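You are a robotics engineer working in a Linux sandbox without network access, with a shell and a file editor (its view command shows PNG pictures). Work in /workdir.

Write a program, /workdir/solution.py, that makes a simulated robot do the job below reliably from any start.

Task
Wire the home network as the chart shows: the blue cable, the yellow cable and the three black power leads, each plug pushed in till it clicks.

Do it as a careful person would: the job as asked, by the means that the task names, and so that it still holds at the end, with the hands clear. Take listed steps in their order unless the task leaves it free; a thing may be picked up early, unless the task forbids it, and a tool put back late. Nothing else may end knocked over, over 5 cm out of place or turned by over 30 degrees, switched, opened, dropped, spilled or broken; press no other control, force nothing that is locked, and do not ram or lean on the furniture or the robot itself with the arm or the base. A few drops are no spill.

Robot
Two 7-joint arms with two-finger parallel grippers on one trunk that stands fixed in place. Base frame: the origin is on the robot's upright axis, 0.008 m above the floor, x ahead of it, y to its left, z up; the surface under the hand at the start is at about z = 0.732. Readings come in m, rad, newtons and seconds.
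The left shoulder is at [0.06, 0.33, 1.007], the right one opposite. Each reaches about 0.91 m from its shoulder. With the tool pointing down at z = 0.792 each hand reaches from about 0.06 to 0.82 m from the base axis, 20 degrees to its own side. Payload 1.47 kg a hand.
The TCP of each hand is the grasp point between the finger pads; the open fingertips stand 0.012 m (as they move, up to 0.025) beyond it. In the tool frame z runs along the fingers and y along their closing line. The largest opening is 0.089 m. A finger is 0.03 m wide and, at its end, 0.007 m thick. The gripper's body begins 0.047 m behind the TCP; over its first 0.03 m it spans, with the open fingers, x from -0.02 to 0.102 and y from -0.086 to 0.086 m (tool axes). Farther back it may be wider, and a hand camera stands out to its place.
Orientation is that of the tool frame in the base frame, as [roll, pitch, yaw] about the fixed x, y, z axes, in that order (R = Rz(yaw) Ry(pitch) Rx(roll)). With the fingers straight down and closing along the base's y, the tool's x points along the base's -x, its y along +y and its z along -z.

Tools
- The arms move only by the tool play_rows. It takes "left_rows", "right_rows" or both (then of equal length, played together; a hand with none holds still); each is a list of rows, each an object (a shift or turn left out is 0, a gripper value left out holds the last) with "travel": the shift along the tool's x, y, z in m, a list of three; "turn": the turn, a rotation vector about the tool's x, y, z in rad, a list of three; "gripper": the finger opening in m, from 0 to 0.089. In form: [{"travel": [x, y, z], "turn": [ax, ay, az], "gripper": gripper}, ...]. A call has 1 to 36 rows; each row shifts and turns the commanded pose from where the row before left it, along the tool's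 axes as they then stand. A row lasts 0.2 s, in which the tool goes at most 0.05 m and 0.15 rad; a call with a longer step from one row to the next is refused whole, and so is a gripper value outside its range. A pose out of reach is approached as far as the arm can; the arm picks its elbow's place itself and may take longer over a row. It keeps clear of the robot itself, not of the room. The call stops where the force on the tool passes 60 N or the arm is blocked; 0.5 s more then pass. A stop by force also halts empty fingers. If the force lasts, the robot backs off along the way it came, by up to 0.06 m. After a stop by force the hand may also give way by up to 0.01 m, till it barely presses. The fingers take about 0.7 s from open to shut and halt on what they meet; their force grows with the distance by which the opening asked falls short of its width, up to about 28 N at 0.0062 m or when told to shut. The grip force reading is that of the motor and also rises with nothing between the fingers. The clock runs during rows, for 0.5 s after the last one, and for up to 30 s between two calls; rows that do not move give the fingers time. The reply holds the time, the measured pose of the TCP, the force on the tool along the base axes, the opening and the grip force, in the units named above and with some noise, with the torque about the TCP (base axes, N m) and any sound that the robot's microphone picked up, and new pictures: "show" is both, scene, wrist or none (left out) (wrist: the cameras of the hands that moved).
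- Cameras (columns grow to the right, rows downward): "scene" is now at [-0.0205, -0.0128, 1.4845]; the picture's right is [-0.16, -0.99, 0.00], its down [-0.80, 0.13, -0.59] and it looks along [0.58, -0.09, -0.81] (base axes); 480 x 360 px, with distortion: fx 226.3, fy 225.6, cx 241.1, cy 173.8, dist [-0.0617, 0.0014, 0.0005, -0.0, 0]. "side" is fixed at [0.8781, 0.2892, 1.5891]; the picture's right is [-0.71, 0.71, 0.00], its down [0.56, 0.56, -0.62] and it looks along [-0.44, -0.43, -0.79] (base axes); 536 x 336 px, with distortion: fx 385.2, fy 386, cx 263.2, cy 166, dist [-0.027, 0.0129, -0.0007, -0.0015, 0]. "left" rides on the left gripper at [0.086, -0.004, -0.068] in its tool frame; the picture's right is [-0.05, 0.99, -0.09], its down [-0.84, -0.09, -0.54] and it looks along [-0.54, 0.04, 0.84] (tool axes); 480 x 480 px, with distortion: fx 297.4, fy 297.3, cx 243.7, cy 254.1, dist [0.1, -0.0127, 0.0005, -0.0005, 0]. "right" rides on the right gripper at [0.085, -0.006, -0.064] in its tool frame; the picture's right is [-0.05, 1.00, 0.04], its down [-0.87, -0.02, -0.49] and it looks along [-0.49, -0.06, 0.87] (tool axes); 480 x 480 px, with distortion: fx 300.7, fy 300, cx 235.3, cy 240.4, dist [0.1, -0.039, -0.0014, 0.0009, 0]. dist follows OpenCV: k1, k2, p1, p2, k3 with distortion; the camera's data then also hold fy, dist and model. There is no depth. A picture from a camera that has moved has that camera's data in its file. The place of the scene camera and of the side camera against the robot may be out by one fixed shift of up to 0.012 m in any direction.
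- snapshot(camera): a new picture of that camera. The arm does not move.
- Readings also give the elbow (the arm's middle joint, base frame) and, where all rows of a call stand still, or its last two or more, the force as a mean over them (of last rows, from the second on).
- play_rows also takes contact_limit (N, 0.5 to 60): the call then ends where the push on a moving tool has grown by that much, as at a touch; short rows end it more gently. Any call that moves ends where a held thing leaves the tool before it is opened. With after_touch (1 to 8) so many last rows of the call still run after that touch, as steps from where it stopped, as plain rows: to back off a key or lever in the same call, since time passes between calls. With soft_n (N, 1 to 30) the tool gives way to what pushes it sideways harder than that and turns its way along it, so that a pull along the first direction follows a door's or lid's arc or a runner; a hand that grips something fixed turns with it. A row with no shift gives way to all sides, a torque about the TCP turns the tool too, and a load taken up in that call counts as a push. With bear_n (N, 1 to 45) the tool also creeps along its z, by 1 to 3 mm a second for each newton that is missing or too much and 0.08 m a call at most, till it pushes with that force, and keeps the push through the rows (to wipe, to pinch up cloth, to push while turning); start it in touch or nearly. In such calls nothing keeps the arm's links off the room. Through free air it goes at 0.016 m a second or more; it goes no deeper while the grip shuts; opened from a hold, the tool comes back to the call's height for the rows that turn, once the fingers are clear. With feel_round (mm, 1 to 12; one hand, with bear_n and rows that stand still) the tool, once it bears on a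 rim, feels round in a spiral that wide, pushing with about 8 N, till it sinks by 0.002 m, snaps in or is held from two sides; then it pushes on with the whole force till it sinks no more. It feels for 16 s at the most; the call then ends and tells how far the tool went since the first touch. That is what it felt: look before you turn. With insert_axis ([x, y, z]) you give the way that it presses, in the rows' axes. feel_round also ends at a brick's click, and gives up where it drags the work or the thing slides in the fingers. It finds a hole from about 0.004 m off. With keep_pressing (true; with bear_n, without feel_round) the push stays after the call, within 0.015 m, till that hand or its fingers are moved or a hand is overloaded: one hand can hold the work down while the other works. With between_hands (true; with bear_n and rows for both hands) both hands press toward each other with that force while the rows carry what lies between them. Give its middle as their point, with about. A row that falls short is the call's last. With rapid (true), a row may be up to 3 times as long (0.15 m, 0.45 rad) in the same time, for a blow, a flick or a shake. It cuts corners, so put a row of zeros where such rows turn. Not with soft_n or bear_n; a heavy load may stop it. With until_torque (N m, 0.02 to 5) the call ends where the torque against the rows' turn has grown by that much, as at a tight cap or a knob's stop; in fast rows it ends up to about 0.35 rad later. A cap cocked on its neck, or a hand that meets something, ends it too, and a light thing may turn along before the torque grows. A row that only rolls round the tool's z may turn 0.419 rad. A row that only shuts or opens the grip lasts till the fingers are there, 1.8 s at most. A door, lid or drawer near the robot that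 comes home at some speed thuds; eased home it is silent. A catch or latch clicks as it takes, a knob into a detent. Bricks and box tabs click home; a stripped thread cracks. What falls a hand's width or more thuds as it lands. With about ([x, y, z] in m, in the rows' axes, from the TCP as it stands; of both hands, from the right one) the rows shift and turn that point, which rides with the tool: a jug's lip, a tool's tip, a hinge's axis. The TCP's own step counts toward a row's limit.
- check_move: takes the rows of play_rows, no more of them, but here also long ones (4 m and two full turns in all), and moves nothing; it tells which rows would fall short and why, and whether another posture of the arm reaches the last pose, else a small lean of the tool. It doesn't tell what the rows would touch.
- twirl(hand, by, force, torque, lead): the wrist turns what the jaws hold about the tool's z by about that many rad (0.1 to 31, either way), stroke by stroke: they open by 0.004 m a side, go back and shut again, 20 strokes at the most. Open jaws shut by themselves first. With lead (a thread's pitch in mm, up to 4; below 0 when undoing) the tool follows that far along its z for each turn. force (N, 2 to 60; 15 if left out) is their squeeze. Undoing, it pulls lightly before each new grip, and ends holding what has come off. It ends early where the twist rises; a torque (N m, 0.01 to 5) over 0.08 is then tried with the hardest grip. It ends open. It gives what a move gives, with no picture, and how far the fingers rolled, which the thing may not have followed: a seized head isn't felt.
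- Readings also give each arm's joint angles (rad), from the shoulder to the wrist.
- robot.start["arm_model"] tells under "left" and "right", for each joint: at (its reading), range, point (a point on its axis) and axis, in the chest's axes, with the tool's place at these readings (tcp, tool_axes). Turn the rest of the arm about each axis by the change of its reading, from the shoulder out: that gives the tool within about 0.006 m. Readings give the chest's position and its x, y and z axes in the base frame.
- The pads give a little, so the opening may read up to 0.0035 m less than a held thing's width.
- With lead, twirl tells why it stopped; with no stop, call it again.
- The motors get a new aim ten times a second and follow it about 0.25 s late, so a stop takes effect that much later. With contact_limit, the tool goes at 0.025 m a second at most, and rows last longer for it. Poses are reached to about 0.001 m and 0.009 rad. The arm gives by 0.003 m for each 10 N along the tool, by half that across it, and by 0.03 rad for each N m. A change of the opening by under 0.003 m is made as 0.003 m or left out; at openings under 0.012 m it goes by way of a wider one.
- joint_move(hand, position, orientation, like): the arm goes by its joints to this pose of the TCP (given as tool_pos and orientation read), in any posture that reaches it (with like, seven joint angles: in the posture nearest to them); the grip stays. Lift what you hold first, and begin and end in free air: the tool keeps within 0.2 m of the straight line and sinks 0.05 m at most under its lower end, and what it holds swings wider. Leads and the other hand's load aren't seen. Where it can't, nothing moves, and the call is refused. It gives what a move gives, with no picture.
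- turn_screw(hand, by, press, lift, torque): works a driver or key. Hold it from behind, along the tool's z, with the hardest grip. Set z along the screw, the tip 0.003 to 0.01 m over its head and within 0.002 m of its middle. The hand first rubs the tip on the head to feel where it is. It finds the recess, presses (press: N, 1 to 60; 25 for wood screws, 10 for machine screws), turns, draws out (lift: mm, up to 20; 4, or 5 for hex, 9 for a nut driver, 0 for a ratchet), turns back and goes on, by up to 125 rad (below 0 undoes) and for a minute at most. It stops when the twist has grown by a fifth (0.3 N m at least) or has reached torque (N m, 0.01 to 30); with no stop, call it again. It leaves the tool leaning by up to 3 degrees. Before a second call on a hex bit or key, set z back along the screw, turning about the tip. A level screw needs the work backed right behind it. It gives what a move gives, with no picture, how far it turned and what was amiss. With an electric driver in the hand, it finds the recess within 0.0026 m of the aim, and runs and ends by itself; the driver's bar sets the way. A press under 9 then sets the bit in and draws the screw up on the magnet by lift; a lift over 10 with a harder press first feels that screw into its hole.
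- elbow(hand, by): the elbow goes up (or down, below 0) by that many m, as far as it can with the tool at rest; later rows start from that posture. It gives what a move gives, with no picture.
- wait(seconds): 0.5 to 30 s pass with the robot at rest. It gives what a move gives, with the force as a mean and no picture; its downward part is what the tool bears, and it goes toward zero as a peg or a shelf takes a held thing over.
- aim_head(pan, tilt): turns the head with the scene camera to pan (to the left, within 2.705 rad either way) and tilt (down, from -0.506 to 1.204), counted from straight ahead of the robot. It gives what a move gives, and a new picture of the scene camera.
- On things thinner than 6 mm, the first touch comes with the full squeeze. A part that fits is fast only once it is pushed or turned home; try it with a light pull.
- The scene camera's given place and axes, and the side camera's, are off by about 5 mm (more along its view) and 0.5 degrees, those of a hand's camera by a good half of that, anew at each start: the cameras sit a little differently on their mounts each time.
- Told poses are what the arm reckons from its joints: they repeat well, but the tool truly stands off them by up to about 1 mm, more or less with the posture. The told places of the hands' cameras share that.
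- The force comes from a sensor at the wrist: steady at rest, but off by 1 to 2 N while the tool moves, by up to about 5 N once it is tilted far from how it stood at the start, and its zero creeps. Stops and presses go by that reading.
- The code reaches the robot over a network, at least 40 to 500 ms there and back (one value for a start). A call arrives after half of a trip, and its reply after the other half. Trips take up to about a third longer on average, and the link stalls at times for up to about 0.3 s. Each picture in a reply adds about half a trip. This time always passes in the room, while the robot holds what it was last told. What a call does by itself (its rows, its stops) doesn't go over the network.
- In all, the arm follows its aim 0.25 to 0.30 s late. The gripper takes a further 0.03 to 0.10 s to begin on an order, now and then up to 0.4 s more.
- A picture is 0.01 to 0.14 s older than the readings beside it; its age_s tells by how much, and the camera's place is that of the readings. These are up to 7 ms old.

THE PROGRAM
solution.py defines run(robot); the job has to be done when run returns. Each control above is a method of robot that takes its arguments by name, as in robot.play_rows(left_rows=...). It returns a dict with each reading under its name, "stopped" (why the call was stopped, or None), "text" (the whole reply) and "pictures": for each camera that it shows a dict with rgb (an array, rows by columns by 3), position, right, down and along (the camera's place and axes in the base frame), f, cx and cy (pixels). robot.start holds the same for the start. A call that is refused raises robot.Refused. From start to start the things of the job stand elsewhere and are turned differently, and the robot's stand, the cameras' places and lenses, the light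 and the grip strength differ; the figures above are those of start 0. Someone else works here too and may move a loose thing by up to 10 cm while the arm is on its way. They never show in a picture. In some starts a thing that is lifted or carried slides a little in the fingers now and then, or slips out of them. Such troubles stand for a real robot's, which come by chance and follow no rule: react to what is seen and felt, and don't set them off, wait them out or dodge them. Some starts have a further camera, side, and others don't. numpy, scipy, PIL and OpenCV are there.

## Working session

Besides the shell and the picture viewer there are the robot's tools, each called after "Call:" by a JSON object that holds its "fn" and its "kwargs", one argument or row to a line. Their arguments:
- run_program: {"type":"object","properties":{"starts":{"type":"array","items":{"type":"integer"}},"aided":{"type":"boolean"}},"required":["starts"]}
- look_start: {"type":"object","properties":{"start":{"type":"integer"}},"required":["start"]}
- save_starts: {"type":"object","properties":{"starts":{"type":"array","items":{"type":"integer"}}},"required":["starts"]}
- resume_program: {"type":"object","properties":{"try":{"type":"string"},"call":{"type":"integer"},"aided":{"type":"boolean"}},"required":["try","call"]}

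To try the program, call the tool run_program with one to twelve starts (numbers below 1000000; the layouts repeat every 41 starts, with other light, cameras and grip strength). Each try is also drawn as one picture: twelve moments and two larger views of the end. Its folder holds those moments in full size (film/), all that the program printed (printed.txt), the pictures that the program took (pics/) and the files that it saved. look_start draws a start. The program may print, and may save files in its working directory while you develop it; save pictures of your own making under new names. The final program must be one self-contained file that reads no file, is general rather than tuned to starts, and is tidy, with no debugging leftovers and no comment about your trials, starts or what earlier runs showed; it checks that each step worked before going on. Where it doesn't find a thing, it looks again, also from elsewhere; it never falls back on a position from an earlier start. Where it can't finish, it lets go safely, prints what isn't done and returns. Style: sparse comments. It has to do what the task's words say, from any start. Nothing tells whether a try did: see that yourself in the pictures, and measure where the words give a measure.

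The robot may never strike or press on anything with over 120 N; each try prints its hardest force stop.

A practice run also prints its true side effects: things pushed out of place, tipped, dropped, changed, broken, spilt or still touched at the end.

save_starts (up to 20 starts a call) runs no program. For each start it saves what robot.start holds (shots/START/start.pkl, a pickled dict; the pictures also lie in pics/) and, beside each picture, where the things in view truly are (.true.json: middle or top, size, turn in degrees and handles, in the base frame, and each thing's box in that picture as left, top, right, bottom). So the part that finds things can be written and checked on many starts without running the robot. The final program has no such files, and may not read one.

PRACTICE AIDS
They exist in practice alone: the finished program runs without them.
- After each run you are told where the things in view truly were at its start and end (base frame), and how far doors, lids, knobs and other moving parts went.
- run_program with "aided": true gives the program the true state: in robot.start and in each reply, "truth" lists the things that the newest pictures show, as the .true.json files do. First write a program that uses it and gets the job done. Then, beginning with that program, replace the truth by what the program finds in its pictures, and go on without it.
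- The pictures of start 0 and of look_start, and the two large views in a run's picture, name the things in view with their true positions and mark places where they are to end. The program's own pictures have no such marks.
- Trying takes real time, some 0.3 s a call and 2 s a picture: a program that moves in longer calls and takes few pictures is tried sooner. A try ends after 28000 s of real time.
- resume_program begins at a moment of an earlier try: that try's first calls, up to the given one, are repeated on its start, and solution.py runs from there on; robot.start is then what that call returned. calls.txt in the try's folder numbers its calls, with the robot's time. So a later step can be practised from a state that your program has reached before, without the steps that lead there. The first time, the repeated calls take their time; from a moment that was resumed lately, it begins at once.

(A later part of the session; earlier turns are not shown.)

```bash
cd /workdir/dev; wc -l p*_*.py wrap.py; cat p7_job.py
```

```text
  207 p1_cam.py
  100 p2_row.py
   56 p3_chart.py
  293 p4_plugs.py
  152 p5_arms.py
  155 p6_plan.py
  653 p7_job.py
   80 wrap.py
 1696 total


# ---------------------------------------------------------------- the job

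class Wiring:
    def __init__(self, robot):
        self.arms = Arms(robot)
        self.bench = None
        self.sockets = np.zeros((len(SOCKET_Y), 3))
        self.links = []
        self.plugs = [Plug(colour, end=end) for colour in ['black'] * 3 + ['yellow', 'blue'] for end in HANDS]
        self.leads = Leads(self.plugs)
        self.views, self.mirages, self.visits, self.grasps = [], [], [], []
        self.hold, self.pops = None, 0

    # ---- getting about

    def camera(self, hand, along, out, up, tilt):
        return stance(self.bench.point(along, out, up), self.bench.yaw, tilt, of=self.arms.eye[hand])

    def aside(self, hand):
        return self.camera(hand, 0.35 - SIDE[hand] * 0.55, 0.24, 0.29, 0.0)

    def over(self, hand, goal, height=0.115):
        """A way to the goal that keeps the hand high, and away from the devices while it turns."""
        start, ends = self.arms.now[hand], []
        turning = abs(goal[3] - start[3]) > 0.3
        for one in (start, goal):
            _, out, up = self.bench.coordinates(one[:3])
            high = moved(one, UP * max(0, height - up))
            ends.append([high, moved(high, self.bench.out * max(0, 0.09 - out) * turning)])
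        way = [start] + ends[0] + ends[1][::-1] + [goal]
        return [b for a, b in zip(way, way[1:]) if np.abs(a - b).max() > 0.001][:-1] + [goal]

    def look(self, goals):
        if not self.arms.move({hand: self.over(hand, goal) for hand, goal in goals.items()}, opening=OPEN, look=True):
            for hand, goal in goals.items():
                self.arms.guarded(hand, self.over(hand, goal), 0.02, 15)
        return [paint(self.arms.view(hand), self.bench) for hand in goals]

    def look_closely(self, hand, point):
        """Three views of a point, by this hand if it reaches far enough."""
        along, out, up = self.bench.coordinates(point)

        def goals():
            return [self.camera(hand, along + SIDE[hand] * aside, np.clip(out + nearer, 0.075, 0.33), up + 0.188, tilt)
                    for aside, nearer, tilt in ((-0.07, 0.08, -0.05), (0.07, 0.08, -0.05), (0, -0.02, -0.22))]
        if self.arms.stretch(hand, np.array(goals())).max() > 1.03:
            hand = self.nearest_hand(point)
        self.park(OTHER[hand])
        return [self.look({hand: goal})[0] for goal in goals()]

    def park(self, *hands):
        ways = {hand: self.over(hand, self.aside(hand)) for hand in hands
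                if np.abs(self.aside(hand) - self.arms.now[hand]).max() > 0.03}
        if ways:
            self.arms.move(ways)

    def withdraw(self, hand):
        """Takes the empty hand up. A cord that has caught on the fingers is shed by moving them."""
        arms = self.arms
        arms.move({hand: [backed(arms.now[hand], 0.035)]}, step=0.02)
        top = moved(arms.now[hand], UP * max(0.005, 0.115 - self.bench.coordinates(arms.now[hand][:3])[2]))
        for opening in (0, OPEN, PINCH):
            if arms.guarded(hand, [top], 0.02, 7):
                return
            dbg('SNARED', arms.force(hand))
            arms.grip(hand, opening)

    def taken(self):
        return [self.bench.coordinates(self.sockets[plug.socket])[0] for plug in self.plugs if plug.seated]

    def nearest_hand(self, point):
        return min(HANDS, key=lambda hand: np.linalg.norm(point - self.arms.shoulder[hand]))

    # ---- getting to know the place

    def find_devices(self):
        for hand in HANDS:
            self.arms.ease(hand, 0.5)
        for x, y, z, tilt in ((0.36, 0.25, 1.04, 0.1), (0.42, 0.2, 1.08, 0.15), (0.32, 0.3, 1.1, 0.1)):
            self.arms.move({hand: [stance(np.array([x, SIDE[hand] * y - 0.03, z]), 0.0, tilt)] for hand in HANDS},
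                           opening=OPEN, look=True)
            for hand in HANDS:
                self.arms.calibrate(hand)
            row, match = find_row([self.arms.view(hand) for hand in HANDS])
            dbg('row', row, match)
            if match > 0.25:
                self.bench = Bench(row, row[2] - SOCKET_HEIGHT)
                if self.measure_sockets():
                    return
        raise Stuck('the devices were not found')

    def measure_sockets(self):
        matches = np.zeros(len(SOCKET_Y))
        for devices in ((0, 2), (1, 3)):
            readings = {hand: [] for hand in HANDS}
            for aside, *rest in ((-0.04, 0.15, 0.14, 0.42), (0, 0.105, 0.195, 0.1), (0.04, 0.15, 0.14, 0.42)):
                self.look({hand: self.camera(hand, aside - SOCKET_Y[SOCKET_DEVICE == device].mean(), *rest)
                           for hand, device in zip(HANDS, devices)})
                for hand in HANDS:
                    self.arms.calibrate(hand)
                    readings[hand].append(self.arms.reading)
            for hand, device in zip(HANDS, devices):
                views, own = [self.arms.view(hand, reading) for reading in readings[hand]], SOCKET_DEVICE == device
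                self.sockets[own], matches[own] = find_sockets(views, self.bench.row, device)
        x, y, z = self.sockets.T
        line = np.polyfit(y, x, 1)
        dbg('sockets', matches, (np.polyval(line, y) - x) * 1000, (z - z.mean()) * 1000, np.diff(y) * -1000)
        if matches.mean() < 0.7 or np.abs(np.polyval(line, y) - x).max() > 0.004 or np.ptp(z) > 0.007:
            return False
        row = np.array([np.polyval(line, y[0]), y[0], z.mean(), -np.arctan(line[0])])
        self.bench = Bench(row, row[2] - SOCKET_HEIGHT)
        return True

    def read_links(self):
        readings = []
        for hand, along, out in (('left', 0.3, 0.15), ('left', 0.38, 0.17), ('left', 0.24, 0.13),
                                 ('right', 0.46, 0.13), ('right', 0.38, 0.15), ('right', 0.32, 0.19)):
            self.park(OTHER[hand])
            links = read_chart(self.look({hand: self.camera(hand, along, out, 0.27, 0.85)})[0], self.bench.row)
            dbg('chart', links)
            if links:
                readings.append(sorted(links, key=lambda link: link[1:]))
                if readings.count(readings[-1]) > 1:
                    break
        if not readings:
            raise Stuck('the chart could not be read')
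        self.links = max(readings, key=readings.count)

    def touch_table(self):
        """Finds the table's height with the fingers, at a bare spot for each hand."""
        heights = []
        for hand in HANDS:
            self.park(OTHER[hand])
            spots = self.bench.point(*lattice(0.35 - SIDE[hand] * np.arange(0.1, 0.38, 0.02),
                                              np.arange(0.07, 0.25, 0.01), [0]).T)
            stances = stance(spots, self.bench.yaw, of=TIP)
            down = stances[(crowding(self.views, np.c_[spots, stances[:, 3]]) + self.arms.strain(hand, stances)).argmin()]
            self.arms.move({hand: self.over(hand, moved(down, UP * 0.025))}, opening=0.015)
            self.arms.guarded(hand, [moved(down, UP * 0.005)], 0.004, 5)
            if not self.arms.guarded(hand, [moved(down, UP * -0.007)], 0.001, 3.5):
                heights.append(self.arms.now[hand][2] - TIP[2] - 0.0006)
            dbg('touch', hand, heights, self.bench.table, self.arms.reading[hand + '_contact_force'])
            self.withdraw(hand)
        heights = [h for h in heights if abs(h - self.bench.table) < 0.005 and h < min(heights) + 0.0022]
        if heights:
            self.bench = Bench(self.bench.row, np.mean(heights))

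    # ---- finding plugs

    def loose(self, colour=None):
        return [plug for plug in self.plugs if not plug.seated and colour in (None, plug.colour)]

    def survey(self):
        """Looks over the table, checks the seated plugs and finds the loose ones."""
        bench, self.views, widened, pops = self.bench, [], False, self.unchecked_pops()
        for aside, *rest in ((0.35, 0.27, 0.27, -0.15), (0.15, 0.27, 0.27, -0.15),
                             (0.15, 0.21, 0.25, 0.05), (0.35, 0.21, 0.25, 0.05)):
            self.views += self.look({hand: self.camera(hand, 0.35 - SIDE[hand] * aside, *rest) for hand in HANDS})
        self.check_seats(pops)
        for colour in filter(self.loose, KINDS):
            plugs, found = self.loose(colour), []
            for least, *region in SEARCHES:
                if sum(one.match > 0.5 for one in found) < len(plugs):
                    if region[0] > 0 and not widened:
                        self.views, widened = self.views + self.look({'right': self.aside('right')}), True
                    found = distinct(found + [
                        one for one in find_plugs(self.views, colour, bench.grid(*region))
                        if one.match > min(0.7, least + 0.2 * count_near(self.mirages, one.place, 0.008))])
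            for pair in follow(plugs, found, bench):
                dbg('MIX', [tell(self, p) for p in pair])
                self.leads.mix(*pair)
            dbg('survey', colour, np.round([f.match for f in found[:9]], 2), [tell(self, p) for p in plugs])
        for plug in self.loose():
            if plug.home is None and plug.match:
                plug.home = bench.coordinates(plug.place)[0]
        self.leads.check_lengths()
        for hand in HANDS:
            self.arms.ease(hand)

    def unchecked_pops(self):
        return self.arms.sounds.count('pop') - self.pops

    def check_seats(self, pops):
        """After the sound of a plug coming out, sees which socket is empty."""
        shown = {plug: in_socket(self.views, self.bench, plug.colour, self.sockets[plug.socket])
                 for plug in self.plugs if plug.seated}
        for plug in sorted(shown, key=shown.get)[:pops]:
            dbg('UNSEATED', plug.socket, {p.socket: round(v, 2) for p, v in shown.items()})
            plug.seated = shown[plug] > 0.3
        self.pops += pops

    def inspect(self, hand, plug):
        """Measures a plug from close by. Returns the views, or None if it isn't where it was."""
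        along, out, up = self.bench.coordinates(plug.place)
        up = up if plug.match else 0.007
        views = self.look_closely(hand, self.bench.point(along, out, up))
        near = span(0.016, 0.002)
        found = find_plugs(views, plug.colour, self.bench.point(along + near, out + near[:, None], up), close=True)
        found = [one for one in found if one.match > 0.3 and plug is min(
            self.loose(plug.colour), key=lambda known: np.linalg.norm(one.place - known.place) if known.home else 1)]
        if not found:
            dbg('inspect: none')
            self.mirages.append(plug.place)
            return None
        best = max(found, key=lambda one: one.match - 20 * np.linalg.norm((one.place - plug.place)[:2]))
        raw = best.pose.copy()  # dbg
        settle(views, self.bench, best)
        plug.pose, plug.match = best.pose, best.match
        dbg('inspect', tell(self, plug, True), 'raw', round((raw[2] - self.bench.table) * 1000, 1), raw[4:])
        return views

    def haul_up(self, colour):
        """Draws back a cord of this colour that runs over the table's edge. Tells whether there was one."""
        edge = np.r_[lattice([-0.092], np.arange(0.0, 0.296, 0.002), [0.003]),
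                     lattice(np.arange(-0.092, 0.85, 0.002), [0.296], [0.003])]
        spots = self.bench.point(*edge.T)
        shown = known_mean(seen(self.views, colour, spots)) * (np.abs(edge[:, 0] - 0.8) > 0.015)
        for plug in self.loose(colour):
            if plug.match:
                shown[np.linalg.norm(spots - plug.place, axis=1) < 0.1] = 0
        k = shown.argmax()
        dbg('haul', colour, edge[k], shown[k])
        if shown[k] > 0.4:
            inward, along = self.bench.point(MIDDLE, 0.05, 0) - spots[k], np.clip(edge[k, 0], 0.1, 0.6)
            way = self.bench.point([along, along + np.copysign(0.17, MIDDLE - along)], 0.11, [0.28, 0.015])
            self.drag(colour, np.r_[spots[k], np.arctan2(inward[1], inward[0])], way, 1.5)
        return shown[k] > 0.4

    # ---- taking and laying down

    def reaches_socket(self, hand, plug, yaw, tilt):
        mouth = self.sockets[plug.socket] + self.bench.out * 0.012
        at = np.atleast_2d(stance(mouth, yaw, tilt, of=TIP))
        return (self.arms.stretch(hand, at) < 1) & (clearance(self.bench, [], at, 0.015, 0.0) > 0)

    def hand_for(self, plug):
        """The hand that best reaches both the plug and its socket, else the one nearest the plug."""
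        effort = {}
        for hand in HANDS:
            stretch = self.arms.stretch(hand, stance(plug.place, plug.pose[3], 0.25, of=TIP))
            if stretch < 1 and self.reaches_socket(hand, plug, self.bench.yaw, 0.25)[0]:
                effort[hand] = stretch + (SIDE[hand] * wrap(plug.pose[3] - self.bench.yaw) < -0.5)
        return min(effort, key=effort.get) if effort else self.nearest_hand(plug.place)

    def choose_grasp(self, hand, plug, views, to_use):
        """The best way to take the plug that the arm reaches, if there is one."""
        arms, bench, grasps = self.arms, self.bench, []
        up = bench.coordinates(plug.place)[2]
        floor = up - plug.kind.half[2] if up > 0.06 else 0.0
        for way in (by_sides, by_ends):
            width, stances, ready, cost = way(plug, bench.table + floor)
            stances = within_wrist(hand, bench, stances)
            gap = clearance(bench, self.taken(), stances, width + PLAY, floor - 0.006 if floor else 0.074)
            ready &= self.reaches_socket(hand, plug, stances[:, 3] - wrap(plug.pose[3] - bench.yaw), stances[:, 4])
            blocked = clutter(views, stances, width + PLAY, plug)
            cost = (cost + 8 * blocked + 0.7 * (to_use & ~ready) + np.interp(gap, [-0.003, 0, 0.008], [0.85, 0.25, 0])
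                    + arms.strain(hand, stances) + 0.3 * count_near(self.grasps, stances[:, :3], 0.007))
            able = (gap > (-0.003 if way is by_ends else 0.002)) & (arms.stretch(hand, stances) < 1.03)
            grasps += [Grasp(stances[k], width, way is by_ends, bool(ready[k]), blocked[k], cost[k])
                       for k in np.flatnonzero(able & np.isfinite(cost))]
        while grasps:
            best = min(grasps, key=lambda grasp: grasp.cost)
            if arms.reaches(hand, self.over(hand, best.stance)):
                dbg('grasp', best.stance[3:], 'cost %.2f ready %d blocked %.3f width %.3f' % (best.cost, best.ready, best.clutter, best.width))
                return best
            dbg('UNREACHABLE', best.stance)
            wrists = in_room(np.array([[0, 0, -0.15]]), np.array([one.stance for one in [best] + grasps]))[:, 0]
            grasps = list(itertools.compress(grasps, np.linalg.norm(wrists[1:] - wrists[0], axis=1) > 0.025))
        return None

    def misses(self, plug):
        return count_near(self.visits, plug.place, 0.012)
< truncated lines 285-380 >
...     return self.hold is not None
        return False

    def lay_down(self, clear_of=None):
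        """Lays the held plug on a bare spot: out of another plug's way, else where a hand can go on to its socket."""
        arms, hold, bench = self.arms, self.hold, self.bench
        plug, yaw = hold.plug, self.held()[1]
        along, out, turn = lattice(np.arange(-0.03, 0.77, 0.015), np.arange(0.08, 0.255, 0.01), span(0.5, 0.5)).T
        yaws = bench.yaw + np.clip(yaw - bench.yaw + turn, -1.9, 1.9)
        places = bench.point(along, out, 0.003)
        tips = places + heading(yaws) * (plug.kind.half[0] + plug.kind.nose) + UP * (plug.kind.half[2] - 0.0025)
        stances, way = hold.at(tips, yaws), places - plug.place
        cost = np.linalg.norm(way, axis=1) + np.maximum(0, -way @ plug.axis) + 0.06 * np.abs(turn)
        cost += arms.strain(hold.hand, stances, 0.96) + (clearance(bench, self.taken(), stances, 0.04) < 0.004)
        cost += SIDE[hold.hand] * (stances[:, 3] - bench.yaw) < -0.5
        cost += 3 * np.maximum(0, 0.08 + 0.05 * ramp(np.abs(yaws - bench.yaw), 1.0, 1.8) - out)
        if clear_of:
            cost += under_cord(bench, clear_of, places, 0.025)
        else:
            cost += arms.strain(self.nearest_hand(self.sockets[plug.socket]), stance(places, yaws, 0.1, of=TIP), 0.88)
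        for other in self.leads.partners(plug):
            if other.match:
                cost += far_end_cost(bench, plug, other, places)
        best = np.argsort(cost)[:700]
        crowd = crowding(self.views, np.c_[places, yaws][best])
        k = best[(cost[best] + 4 * crowd).argmin()]
        dbg('lay down', along[k], out[k], yaws[k], 'crowd', crowd[(cost[best] + 4 * crowd).argmin()])
        if self.carry(moved(stances[k], UP * 0.02)):
            arms.guarded(hold.hand, [stances[k]], 0.003, 4)
        if self.hold:
            self.set_down()

    def set_down(self):
        """Lowers the held plug onto whatever is under it and lets go."""
        hand = self.hold.hand
        drop = self.held()[0][2] - self.bench.table - self.hold.plug.kind.half[2]
        if drop > 0.012:
            self.arms.guarded(hand, [moved(self.arms.now[hand], -UP * drop)], 0.003, 4)
            self.held()
        self.release()

    # ---- shifting a plug that can't be got at

    def tow(self, plug, close_views, longest):
        """Drags a plug to a freer place by its cord. Tells whether there was a place to take the cord."""
        bench, views = self.bench, close_views + self.views
        cord = trace_cord(views, bench, plug, longest)[2:]
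        if not len(cord):
            return False
        hand = self.nearest_hand(plug.place)
        stances = cord_grasps(hand, bench, cord)
        leash = np.linalg.norm(cord[:, :3] - plug.place, axis=1)
        cost = leash + 2 * clutter(views, stances + np.r_[UP * 0.002, 0, 0, 0], PINCH)
        cost += clearance(bench, self.taken(), stances, PINCH) < 0.004
        cost += (bench.margin(cord[:, :3]) < 0.018) + self.arms.strain(hand, stances)
        k = cost.argmin()
        dbg('tow cord', len(cord), 'leash', leash[k], 'cost', cost[k], bench.coordinates(cord[k, :3]))
        if cost[k] > 0.6:
            return False
        way = cord[k, :3] - plug.place
        turn, travel = lattice(span(1.2, 0.1), np.arange(0.04, 0.095, 0.01)).T
        yaws = np.arctan2(way[1], way[0]) + turn
        places = np.r_[plug.place[:2], bench.table + 0.003] + heading(yaws) * travel[:, None]
        ends = places + heading(yaws) * leash[k]
        along, out, _ = bench.coordinates(ends)
        cost = (travel + 0.03 * np.abs(turn) + 1.5 * crowding(views, np.c_[places, yaws])
                + 4 * np.maximum(0, 0.075 - bench.coordinates(places)[1])
                + 10 * np.maximum(0, np.maximum(np.abs(out - 0.15) - 0.08, np.abs(along - 0.35) - 0.39)))
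        j = cost.argmin()
        dbg('tow to', bench.coordinates(places[j]), along[j], out[j], turn[j], cost[j])
        return self.drag(plug.colour, cord[k], ends[[j]] + UP * 0.012)

    def drag(self, colour, spot, way, swing=0.3):
        """Pinches a cord near the spot (x, y, z, heading) and draws it along the way. Tells whether it got at it."""
        bench, arms, hand = self.bench, self.arms, self.nearest_hand(spot[:3])
        spot, match = fit_cord(self.look_closely(hand, spot[:3]), bench, colour, spot, swing)
        pinch = cord_grasps(hand, bench, spot[None])[0]
        dbg('cord', bench.coordinates(spot[:3]), spot[3], match)
        if match < 0.35 or clearance(bench, self.taken(), pinch[None], PINCH)[0] < 0:
            return False
        x, y, _ = way[0] - spot[:3]
        yaw = pinch[3] + wrap(np.arctan2(y, x) - spot[3]) / 2 - bench.yaw
        yaw = bench.yaw + SIDE[hand] * max(-0.5, SIDE[hand] * yaw)
        if arms.move({hand: self.over(hand, backed(pinch, 0.04))}, 0.03, PINCH):
            if arms.guarded(hand, [backed(pinch, 0.004)], 0.004, 6):
                arms.guarded(hand, [backed(pinch, -0.003)], 0.001, 3.5)
            arms.move({hand: [backed(arms.now[hand], 0.0003)]})
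            width = arms.grip(hand, 0)
            dbg('pinch', width, arms.now[hand][2] - pinch[2], arms.force(hand))
            if width > 0.0015:
                arms.guarded(hand, [backed(pinch, 0.015), *stance(way, yaw, of=TIP)], 0.012, 8)
                arms.guarded(hand, [backed(arms.now[hand], pinch[2] + 0.007 - arms.now[hand][2])], 0.004, 5)
            arms.grip(hand, PINCH + 0.006)
        self.withdraw(hand)
        return True

    # ---- telling the black leads apart

    def tug(self):
        """Draws the held plug outward, while the other hand watches, till it shows which far plug is on its cord."""
        bench, hold, leads = self.bench, self.hold, self.leads
        plug, watcher, length = hold.plug, OTHER[hold.hand], hold.plug.kind.length
        others = [other for other in self.loose(plug.colour) if other.end != plug.end and other.match]
        middle = np.mean([bench.coordinates(other.place)[0] for other in others] + [0.35 - SIDE[watcher] * 0.3])
        grid = bench.grid(middle - 0.28, middle + 0.28, 0.004, 0.32, 0.007)

        def watch():
            if others:
                follow(others, find_plugs([paint(self.arms.view(watcher), bench)], plug.colour, grid), bench, 0.04)
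            return {other: other.place for other in others if other.match}
        self.look({watcher: self.camera(watcher, middle, 0.28, 0.32, 0.05)})
        before = watch()
        tip, yaw = self.held()
        along, out, _ = bench.coordinates(tip)
        yaw += wrap(bench.yaw + SIDE[hold.hand] * np.pi / 2 - yaw)
        far = [other.place for other in leads.partners(plug) if other.home]
        outward = -SIDE[hold.hand]
        for tip in bench.point(np.arange(along, 0.35 + outward * 0.54, outward * 0.02), max(out, 0.08), 0.035):
            if far and np.linalg.norm(far - tip, axis=1).max() < length - 0.02:
                continue
            arrived = self.arms.guarded(hold.hand, [hold.at(tip, yaw)], 0.01, 6)
            self.held()
            if not self.holding():
                return
            now = watch()
            leads.check_lengths()
            taut = [other for other in leads.partners(plug)
                    if other.match and np.linalg.norm(other.place - plug.place) > length - 0.045]
            came = {other: (now[other] - before[other]) @ bench.along * outward for other in now if other in before}
            drawn = [other for other in taut if (came.get(other, 0) > 0.045 if arrived else other.seated)]
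            dbg('tug', arrived, tell(self, plug), [(tell(self, o), round(came.get(o, 0) * 1000), round(np.linalg.norm(o.place - plug.place) * 1000)) for o in others], len(leads.orders))
            if len(drawn) == 1:
                leads.join(plug, drawn[0])
            if not arrived or len(leads.partners(plug)) == 1:
                dbg('PAIRS', [(tell(self, a), tell(self, b)) for a, b in leads.pairs()[:3]], len(leads.orders))
                return

    # ---- plugging in

    def before_socket(self, out, up=0.0):
        """The stance for the held plug's tip, nose up by as much as the arm will give under the push."""
        return self.hold.at(self.sockets[self.hold.plug.socket] + self.bench.out * out + UP * up, self.bench.yaw, 0.02)

    def depth(self):
        return (self.sockets[self.hold.plug.socket] - self.held()[0]) @ self.bench.out

    def bear(self, force, pitches=(), **options):
        """Presses the plug toward its socket, giving way sideways. Rocking it through pitches frees it if it wedges."""
        hand = self.hold.hand
        axes = self.bench.axes @ tool_axes(*self.arms.now[hand][3:])
        turns = rocking(axes, np.maximum(pitches, -0.1 - self.arms.now[hand][4])) if pitches else []
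        self.arms.call('play_rows', **{hand + '_rows': [{}] * 6 + [{'turn': turn.tolist()} for turn in turns]},
                       bear_n=force, about=self.hold.tip.tolist(), insert_axis=(-axes[1]).tolist(), **options)
        dbg('push', ('F' if options else 'R' if pitches else 'B') + str(force), 'depth %.1f' % (self.depth() * 1000), truly(self))

    def press_home(self):
        """Presses ever harder, feeling for the hole where the plug stands on its rim. Tells whether it clicked."""
        arms, nose, clicks = self.arms, self.hold.plug.kind.nose, self.arms.sounds.count('snap')

        def clicked():
            return arms.sounds.count('snap') > clicks
        arms.guarded(self.hold.hand, [self.before_socket(-nose - 0.006)], 0.002, 12)
        dbg('push', 14, 'depth %.1f' % (self.depth() * 1000), truly(self))
        entered, jams = 0.3 * nose, 0
        for rise in (0.0, 0.003, -0.003, None):
            for press in PRESSES:
                if not clicked() and entered < self.depth() < nose + 0.004:
                    self.bear(*press)
            jams += self.depth() > entered
            if clicked() or rise is None or jams > 1 or self.depth() > nose + 0.002:
                return clicked()
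            self.draw_back(0.004)
            arms.guarded(self.hold.hand, [self.before_socket(0.004, rise)], 0.003, 25)
            self.bear(12, feel_round=6)
            entered = 0.0 if 'sank' in str(arms.reading['stopped']) else 0.0018

    def draw_back(self, out):
        hand = self.hold.hand
        self.arms.move({hand: [moved(self.arms.now[hand], self.bench.out * (self.depth() + out))]}, step=0.003)

    def insert(self):
        """Pushes the held plug into its socket till it clicks, and lets go. Takes it back if it doesn't."""
        hold, at = self.hold, self.before_socket
        if not hold.firm or not self.reaches_socket(hold.hand, hold.plug, *at(0)[3:5])[0]:
            return
        if not self.carry(at(0.08, 0.02), at(0.012, 0.018), at(0.008)):
            return
        self.arms.guarded(hold.hand, [at(0.004)], 0.003, 10)
        dbg('before', tell(self, hold.plug, True), truly(self))
        hold.plug.seated = self.press_home()
        if hold.plug.seated:
            dbg('SEATED', hold.plug.socket)
            self.release()
            return
        self.draw_back(0.03)
        if self.holding():
            self.carry(moved(hold.grasp.stance, UP * 0.04))

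    # ---- the whole job

    def assign(self):
        """Gives each plug its socket: the leads go to the links in their order along the row."""
        free = [link for link in self.links if not any(p.seated and p.socket in link[1:] for p in self.plugs)]
        for left, right in sorted(self.leads.pairs(), key=lambda pair: pair[1].home or 1):
            seated = {plug.socket for plug in (left, right) if plug.seated}
            link = next(one for one in (self.links if seated else free) if one[0] == left.colour and seated <= set(one))
            free = [one for one in free if one != link]
            left.socket, right.socket = link[1:]

    def turn(self, plug):
        """The order of work. Plugs that cross over go early, while the cords they may catch on are slack."""
        link = next(link for link in self.links if plug.socket in link[1:])
        side = int(-SOCKET_Y[list(link[1:])].mean() > MIDDLE)
        crosses = plug.end != HANDS[side]
        return side if crosses and plug.colour == 'black' else 2 + 2 * side + crosses

    def in_the_way(self, plug):
        return [other for other in self.loose() if other is not plug and plug.match and other.match
                and other.shifts < 3 and under_cord(self.bench, plug, other.place)]

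    def stranded(self):
        """The plugs that lie against the plank or are about to go over the table's edge."""
        return [plug for plug in self.loose() if plug.match and plug.shifts < 6
                and min(self.bench.coordinates(plug.place)[1], self.bench.margin(plug.place)) < 0.03]

    def beside(self, plug):
        """The plugs that may have been in the fingers' way, once a plug has been missed."""
        return [other for other in self.loose() if other is not plug and plug.match and other.match
                and other.shifts < 3 and self.misses(plug) and np.linalg.norm(other.place - plug.place) < 0.05]

    def urgency(self, plug):
        rivals = sum(self.turn(other) == self.turn(plug) for other in self.in_the_way(plug))
        return plug.tries // 4, self.turn(plug), rivals, self.bench.coordinates(plug.place)[1] if plug.match else 1

    def step(self):
        """Gets the next plug one step on."""
        self.assign()
        plug = min(self.loose(), key=self.urgency)
        socket, others = plug.socket, self.stranded()[:1] or self.in_the_way(plug)
        others = self.beside((others + [plug])[0]) + others
        if others:
            other = min(others, key=lambda one: one.shifts)
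            other.shifts += 1
            if self.fetch(other, False):
                self.lay_down(None if other is plug else plug)
            return
        plug.tries += 1 if plug.match else 3
        if not plug.match and (self.haul_up(plug.colour) or plug.pose is None):
            return
        if self.fetch(plug, True):
            self.assign()
            if plug.socket == socket and len(self.leads.partners(plug)) == 1:
                self.insert()
        if self.hold:
            self.lay_down()

    def work(self):
        self.find_devices()
        self.read_links()
        self.survey()
        self.touch_table()
        for _ in range(60):
            if any(plug.tries < 16 for plug in self.loose()):
                self.step()
            elif not self.unchecked_pops():
                return
            self.survey()

    def finish(self):
        if self.hold:
            self.set_down()
        if self.bench:
            self.park(*HANDS)


def run(robot):
    job = Wiring(robot)
    for part in (job.work, job.finish):
        try:
            part()
        except (Stuck, robot.Refused) as reason:
            print('Stopped:', reason)
    for plug in job.loose():
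        print('Not done: a %s plug is not plugged in' % plug.colour)
```

```bash
cd /workdir/dev; cat p5_arms.py p6_plan.py
```

```text
# ---------------------------------------------------------------- arms

TIP = np.array([0, 0, 0.0246])
EASY_POSTURE = np.array([-1.0, 0.45, 1.2, 2.0, -0.3, 1.3, -2.5])
ELBOW_LOW, ELBOW_HIGH = 0.19, 0.25      # above the shoulder


class Arms:
    """Moves the hands through stances and keeps the latest readings."""

    def __init__(self, robot):
        self.robot = robot
        self.reading, self.sounds = {}, ''
        self.now = {hand: np.zeros(6) for hand in HANDS}
        self.take(robot.start)
        self.shoulder = {hand: np.add(robot.start['chest position'], robot.start['arm_model'][hand]['point'][0])
                         for hand in HANDS}
        self.shift, self.cast, self.eye, self.fits = {}, {}, {}, {hand: [] for hand in HANDS}
        for hand in HANDS:
            self.calibrate(hand)

    def take(self, reply):
        self.reading = {**{k: v for k, v in self.reading.items() if k.startswith(('left_', 'right_'))}, **reply}
        self.sounds += str(reply.get('heard') or '')
        for hand in HANDS:
            self.locate(hand, self.now[hand][3])

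    def locate(self, hand, near_yaw):
        point, axes = tool_pose(self.reading, hand)
        yaw, lean, pitch = Rotation.from_matrix(axes @ FINGERS_DOWN).as_euler('ZXY')
        self.now[hand] = np.r_[point, near_yaw + wrap(yaw - near_yaw), -pitch, lean]

    def call(self, name, **arguments):
        self.take(getattr(self.robot, name)(**arguments))

    def opening(self, hand):
        return self.reading[hand + '_grip_width']

    def force(self, hand):
        return np.array(self.reading[hand + '_contact_force'])

    def pictured(self, hand):
        if hand not in (self.reading.get('pictures') or {}):
            self.call('snapshot', camera=hand)
        return self.reading

    def view(self, hand, reading=None):
        return View(reading or self.pictured(hand), hand, self.shift[hand], self.cast[hand])

    def calibrate(self, hand):
        view = View(self.pictured(hand), hand)
        shift, quality = camera_shift(view)
        self.fits[hand].append((quality, shift @ view.tool, colour_cast(view)))
        qualities, shifts, casts = map(np.array, zip(*self.fits[hand]))
        good = qualities >= max(0.5, qualities.max() - 0.15)
        self.shift[hand] = np.median(shifts[good], 0) if good.any() else np.zeros(3)
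        self.cast[hand] = np.median(casts, 0)
        self.eye[hand] = (view.eye - view.tcp) @ view.tool + self.shift[hand]

    def stretch(self, hand, stances):
        """The share of the arm's comfortable reach that stances take."""
        down = tool_axes(*stances[..., 3:].T)[..., 2]
        arm = stances[..., :3] - 0.15 * down - self.shoulder[hand]
        along = (arm * down).sum(-1)
        return np.hypot(along, np.sqrt((arm * arm).sum(-1) - along ** 2) - 0.076) / 0.628

    def strain(self, hand, stances, most=0.98):
        """Grows from 0 for stances too far from the shoulder or too near it."""
        stretch = self.stretch(hand, stances)
        return 10 * np.abs(stretch - np.clip(stretch, 0.34, most))

    def rows(self, hand, way, step, swing=0.125):
        rows, last = [], self.now[hand]
        for goal in way:
            change = goal - last
            count = max(np.linalg.norm(change[:3]) / step, (np.hypot(*change[3:5]) + abs(change[5])) / swing, 1)
            for here in np.linspace(last, goal, int(np.ceil(count)) + 1)[1:]:
                axes = tool_axes(*last[3:])
                rows.append({'travel': ((here - last)[:3] @ axes).tolist(),
                             'turn': Rotation.from_matrix(axes.T @ tool_axes(*here[3:])).as_rotvec().tolist()})
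                last = here
        return rows

    def move(self, ways, step=0.045, opening=None, look=False, **options):
        """Plays each hand's way, all at once, and tells whether they got to its end."""
        rows = {hand: self.rows(hand, way, step) for hand, way in ways.items()}
        yaws = {hand: (self.now[hand][3] + way[-1][3]) / 2 for hand, way in ways.items()}
        count = max(map(len, rows.values())) + look
        for hand in rows:
            rows[hand] += [{} for _ in range(count - len(rows[hand]))]
            if opening is not None:
                rows[hand][0]['gripper'] = opening
        for first in range(0, count, 36):
            show = {'show': 'wrist'} if look and first + 36 >= count else {}
            self.call('play_rows', **{h + '_rows': r[first:first + 36] for h, r in rows.items()}, **show, **options)
            arrived = not self.reading['stopped'] and 'out of reach' not in self.reading['text']
            if not arrived:
                break
        for hand, yaw in yaws.items():
            self.locate(hand, yaw)
        return arrived

    def set_elbow(self, hand, height):
        """Tells whether the elbow had to be moved to get to that height."""
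        by = self.shoulder[hand][2] + height - self.reading[hand + '_elbow'][2]
        if abs(by) < 0.03:
            return False
        try:
            self.call('elbow', hand=hand, by=float(by))
        except self.robot.Refused:
            dbg('ELBOW refused')
            return False
        dbg('elbow', hand, by, self.shoulder[hand][2] + height - self.reading[hand + '_elbow'][2], np.array(self.reading[hand + '_joint angles']))
        return True

    def made_room(self, hand, report):
        """Raises the elbow if a report says that the arm would meet the body."""
        return "robot's body" in report['text'] and self.set_elbow(hand, ELBOW_HIGH)

    def reaches(self, hand, way):
        for _ in range(2):
            report = self.robot.check_move(**{hand + '_rows': self.rows(hand, way, 0.15, 0.4)[:36]})
            if not self.made_room(hand, report):
                break
        return 'fall short' not in report['text']

    def guarded(self, hand, way, step, force):
        """Moves one hand till the push on it has grown by the force. Tells whether it got to the way's end."""
        corners = np.array([self.now[hand], *way])
        arrived = self.move({hand: way}, step, contact_limit=force)
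        if arrived or not self.made_room(hand, self.reading):
            return arrived
        away = np.linalg.norm(corners - self.now[hand], axis=1)
        leg = (away[:-1] + away[1:] - np.linalg.norm(np.diff(corners, axis=0), axis=1)).argmin()
        return self.move({hand: way[leg:]}, step, contact_limit=force)

    def grip(self, hand, opening):
        self.call('play_rows', **{hand + '_rows': [{'gripper': opening}]})
        return self.opening(hand)

    def ease(self, hand, slack=1.0):
        """Brings an arm whose joints have wandered back to an easy posture."""
        off = np.abs(self.reading[hand + '_joint angles'] - EASY_POSTURE)
        if (off > slack * np.array([1.5, 1.3, 1.6, 2.0, 1.6, 1.25, 2.0])).any():
            try:
                self.call('joint_move', hand=hand, position=[0.4, SIDE[hand] * 0.3, 1.1],
                          orientation=[np.pi, 0, np.pi], like=EASY_POSTURE.tolist())
            except self.robot.Refused:
                return
            self.locate(hand, 0.0)


# ---------------------------------------------------------------- planning

CARRY_HEIGHT = 0.065
PINCH = 0.018       # the opening for taking a cord
PLAY = 0.011        # how much wider than a plug the fingers open
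# Ever harder ways to press a plug home: the force, and the pitches that it is rocked through.
PRESSES = ((9, (0.1, -0.08)), (17,), (22,), (12, (0.2, -0.17, 0.13, -0.09)), (28,), (19, (0.1, -0.08)), (36,), (44,))


@dataclass
class Grasp:
    stance: np.ndarray
    width: float            # of the plug between the pads
    endwise: bool
    ready: bool             # the plug can go into its socket like this
    clutter: float
    cost: float


@dataclass
class Hold:
    """A plug in a hand: its tip in the tool frame, and the hand's extra yaw, tilt and lean when the plug is level."""
    hand: str
    plug: Plug
    grasp: Grasp
    tip: np.ndarray
    turn: float
    tilt: float
    lean: float
    firm: bool

    def at(self, tip, yaw, pitch=0.0):
        return stance(tip, yaw + self.turn, self.tilt + pitch, self.lean, of=self.tip)


def in_room(points, stances):
    """Tool frame points for each of several stances."""
    return np.einsum('nij,kj->nki', tool_axes(*stances[:, 3:].T), points) + stances[:, None, :3]


def backed(one, by):
    return np.r_[one[:3] - by * tool_axes(*one[3:])[:, 2], one[3:]]


def moved(one, by):
    return np.r_[one[:3] + by, one[3:]]


def rocking(axes, pitches):
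    """Turns that swing a plug through these pitches, then a little in roll and in yaw."""
    return [change / 3 * axis for axis, angles in zip(axes, (pitches, (0.07, -0.06), (0.05, -0.04)))
            for change in np.diff([0, *angles, 0]) for _ in range(3)]


def within_wrist(hand, bench, stances):
    """The same finger positions, with the hand turned half round where the wrist needs that."""
    yaw = wrap(stances[:, 3] - bench.yaw)
    flip = SIDE[hand] * yaw < -0.5
    turned = np.c_[stances[:, :3], bench.yaw + yaw + flip * np.pi * SIDE[hand], stances[:, 4:]]
    turned[flip, 4:] *= -1
    return turned


def hand_outline(opening):
    profile = [(0.015, 0.007, 0), (0.0155, 0.012, 0.016), (0.0175, 0.015, 0.03), (0.018, 0.019, 0.046),
               (0.018, 0.033, 0.061), (0.018, 0.04, 0.072)]
    fingers = [lattice([-x, 0, x], [-opening / 2 - y, opening / 2 + y], [TIP[2] - back]) for x, y, back in profile]
    return np.concatenate(fingers + [lattice([-0.028, 0.028], [-0.065, 0, 0.065], [-0.047]),
                                     lattice([0.065, 0.105], [-0.025, 0.025], [-0.047, -0.09]),
                                     lattice([-0.07, 0.05], [-0.05, 0.05], [-0.1])])


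def clearance(bench, taken, stances, opening, device_top=0.074):
    """How far the hand stays from the devices, the aerials, the chart and the plugs in the taken sockets."""
    along, out, up = bench.coordinates(in_room(hand_outline(opening), stances))
    blocks = [(-0.06, 0.76, 0.002, device_top), (0.53, 0.75, -0.06, 0.2), (0.0, 0.72, -0.115, 0.3)]
    blocks += [(s - 0.008, s + 0.008, 0.042, 0.052) for s in taken]
    gaps = [np.max([first - along, along - last, out - front, up - top], 0) for first, last, front, top in blocks]
    return np.min(gaps, (0, 2))


def clutter(views, stances, opening, plug=None):
    """The share of the fingertips' way down that something other than the plug seems to lie in."""
    across = opening / 2 + np.linspace(-0.003, 0.008, 6)
    points = in_room(lattice(span(0.016, 0.002), np.r_[across, -across], TIP[2] - [0.0005, 0.004, 0.008]), stances)
    blocked = ramp(occupied(views, points), 0.4, 0.75)
    if plug:
        blocked *= np.abs((points - plug.place) @ heading(plug.pose[3] + np.pi / 2)) > plug.kind.half[1]
    return blocked.reshape(len(stances), -1, 3).max(2).mean(1)


# Each way of taking a plug gives the width held, the stances, which of them leave the plug's end free, and costs.

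def by_sides(plug, floor):
    half, axes = np.array(plug.kind.half), plug_axes(np.r_[plug.pose[:5], 0])
    shift, tilt, lean, lift = lattice([-0.007, -0.011, -0.016, -0.02, 0, 0.007, 0.013, 0.019],
                                      [0.12, 0.04, 0.25, 0.4, -0.2, -0.4], span(0.2, 0.1), [0.0015, 0.0055]).T
    tool = tool_axes(plug.pose[3], tilt, lean)
    down = tool_axes(plug.pose[3], 0 * tilt, lean)[:, :, 2]
    tips = plug.place + shift[:, None] * axes[:, 0]
    lowest = tips[:, 2] - 0.0145 * np.abs(tool[:, 2, 0]) - (half[1] + PLAY / 2 + 0.007) * np.abs(tool[:, 2, 1])
    tips = tips + down * np.minimum((lowest - floor - lift) / -down[:, 2], half[2] + 0.002)[:, None]
    side = plug.place + lattice(np.linspace(-1, 1, 15), [0], np.linspace(-0.93, 0.93, 12)) * half @ axes.T
    x, _, z = np.einsum('nki,nij->jnk', side - tips[:, None], tool)
    covered = ((np.abs(x) < 0.015) & (z < -0.0005)).mean(1)
    level = tilt - plug.pose[4]
    ready = (shift < -0.005) & (level > 0) & (level < 0.48) & (np.abs(lean) < 0.15) & (covered > 0.3)
    cost = np.where(covered > 0.14, 0.9 * np.abs(lean) + 0.2 * np.abs(np.abs(tilt) - 0.12) - covered, np.inf)
    return 2 * half[1], stance(tips, plug.pose[3], tilt, lean, of=TIP), ready, cost


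def by_ends(plug, floor):
    """Just above the nose and the strain relief: for a plug beside the plank, or to roll one over."""
    slants = [(0.55, 0)] if plug.rolls else [(0.35, 0.009), (0.32, 0.011), (0.29, 0.013), (0.27, 0.015)]
    tilt, shift = np.repeat(slants, 2, 0).T
    turn = np.resize([1, -1], len(tilt)) * np.copysign(np.pi / 2, plug.rolls)
    middle = np.r_[plug.place[:2], max(plug.place[2], floor + plug.kind.half[2 - plug.rolls % 2])]
    of = TIP + [0, 0, 0.0038 if plug.colour == 'black' else 0.0066] - np.outer(shift, [1, 0, 0])
    cost = np.array([-3, -2.5]) if plug.rolls else 0.2 + 0.03 * np.arange(len(tilt))
    return 2 * plug.kind.half[0], stance(middle, plug.pose[3] + turn, tilt, of=of), np.zeros(len(tilt), bool), cost


def cord_grasps(hand, bench, spots):
    """Stances that pinch a cord on the table at spots given as rows of x, y, z and the cord's heading."""
    return within_wrist(hand, bench, np.c_[spots[:, :2], np.full(len(spots), bench.table + TIP[2]),
                                           spots[:, 3] + np.pi, np.zeros((len(spots), 2))])


def crowding(views, poses):
    """How much lies where plugs at these poses (x, y, z, yaw) and the fingers round them would be."""
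    patch = lattice(span(0.039, 0.003), span(0.03, 0.003), [0])
    weight = np.exp(-(patch[:, 0] / 0.034) ** 4 - (patch[:, 1] / 0.024) ** 4)
    shown = seen(views, 'any', placed(patch, poses))
    return np.where(np.isfinite(shown).any(0), ramp(known_mean(shown), 0.1, 0.6), 0.5) @ weight / weight.sum()


def far_end_cost(bench, plug, other, places):
    """The harm in moving a plug to these places: its cord pulls or shoves the plug at its other end."""
    apart = np.linalg.norm(other.place - places, axis=1)
    taut = apart - plug.kind.length
    if other.seated:
        return 10 * np.maximum(0, taut + 0.06)
    shove = np.maximum(0, np.linalg.norm(other.place - plug.place) - apart)
    shoved = other.place + unit(other.place - places) * shove[:, None]
    return np.maximum(0, taut) + 10 * np.maximum(0, 0.04 - bench.margin(shoved))


def under_cord(bench, plug, points, margin=0.0):
    """Which points the plug's cord may come to lie on when it is plugged in."""
    socket = -SOCKET_Y[plug.socket]
    first, last = sorted((socket, (socket + bench.coordinates(plug.place)[0]) / 2))
    along, out, _ = bench.coordinates(points)
    return np.max([first - 0.06 - along, along - last - 0.06, out - 0.19], 0) < margin
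```

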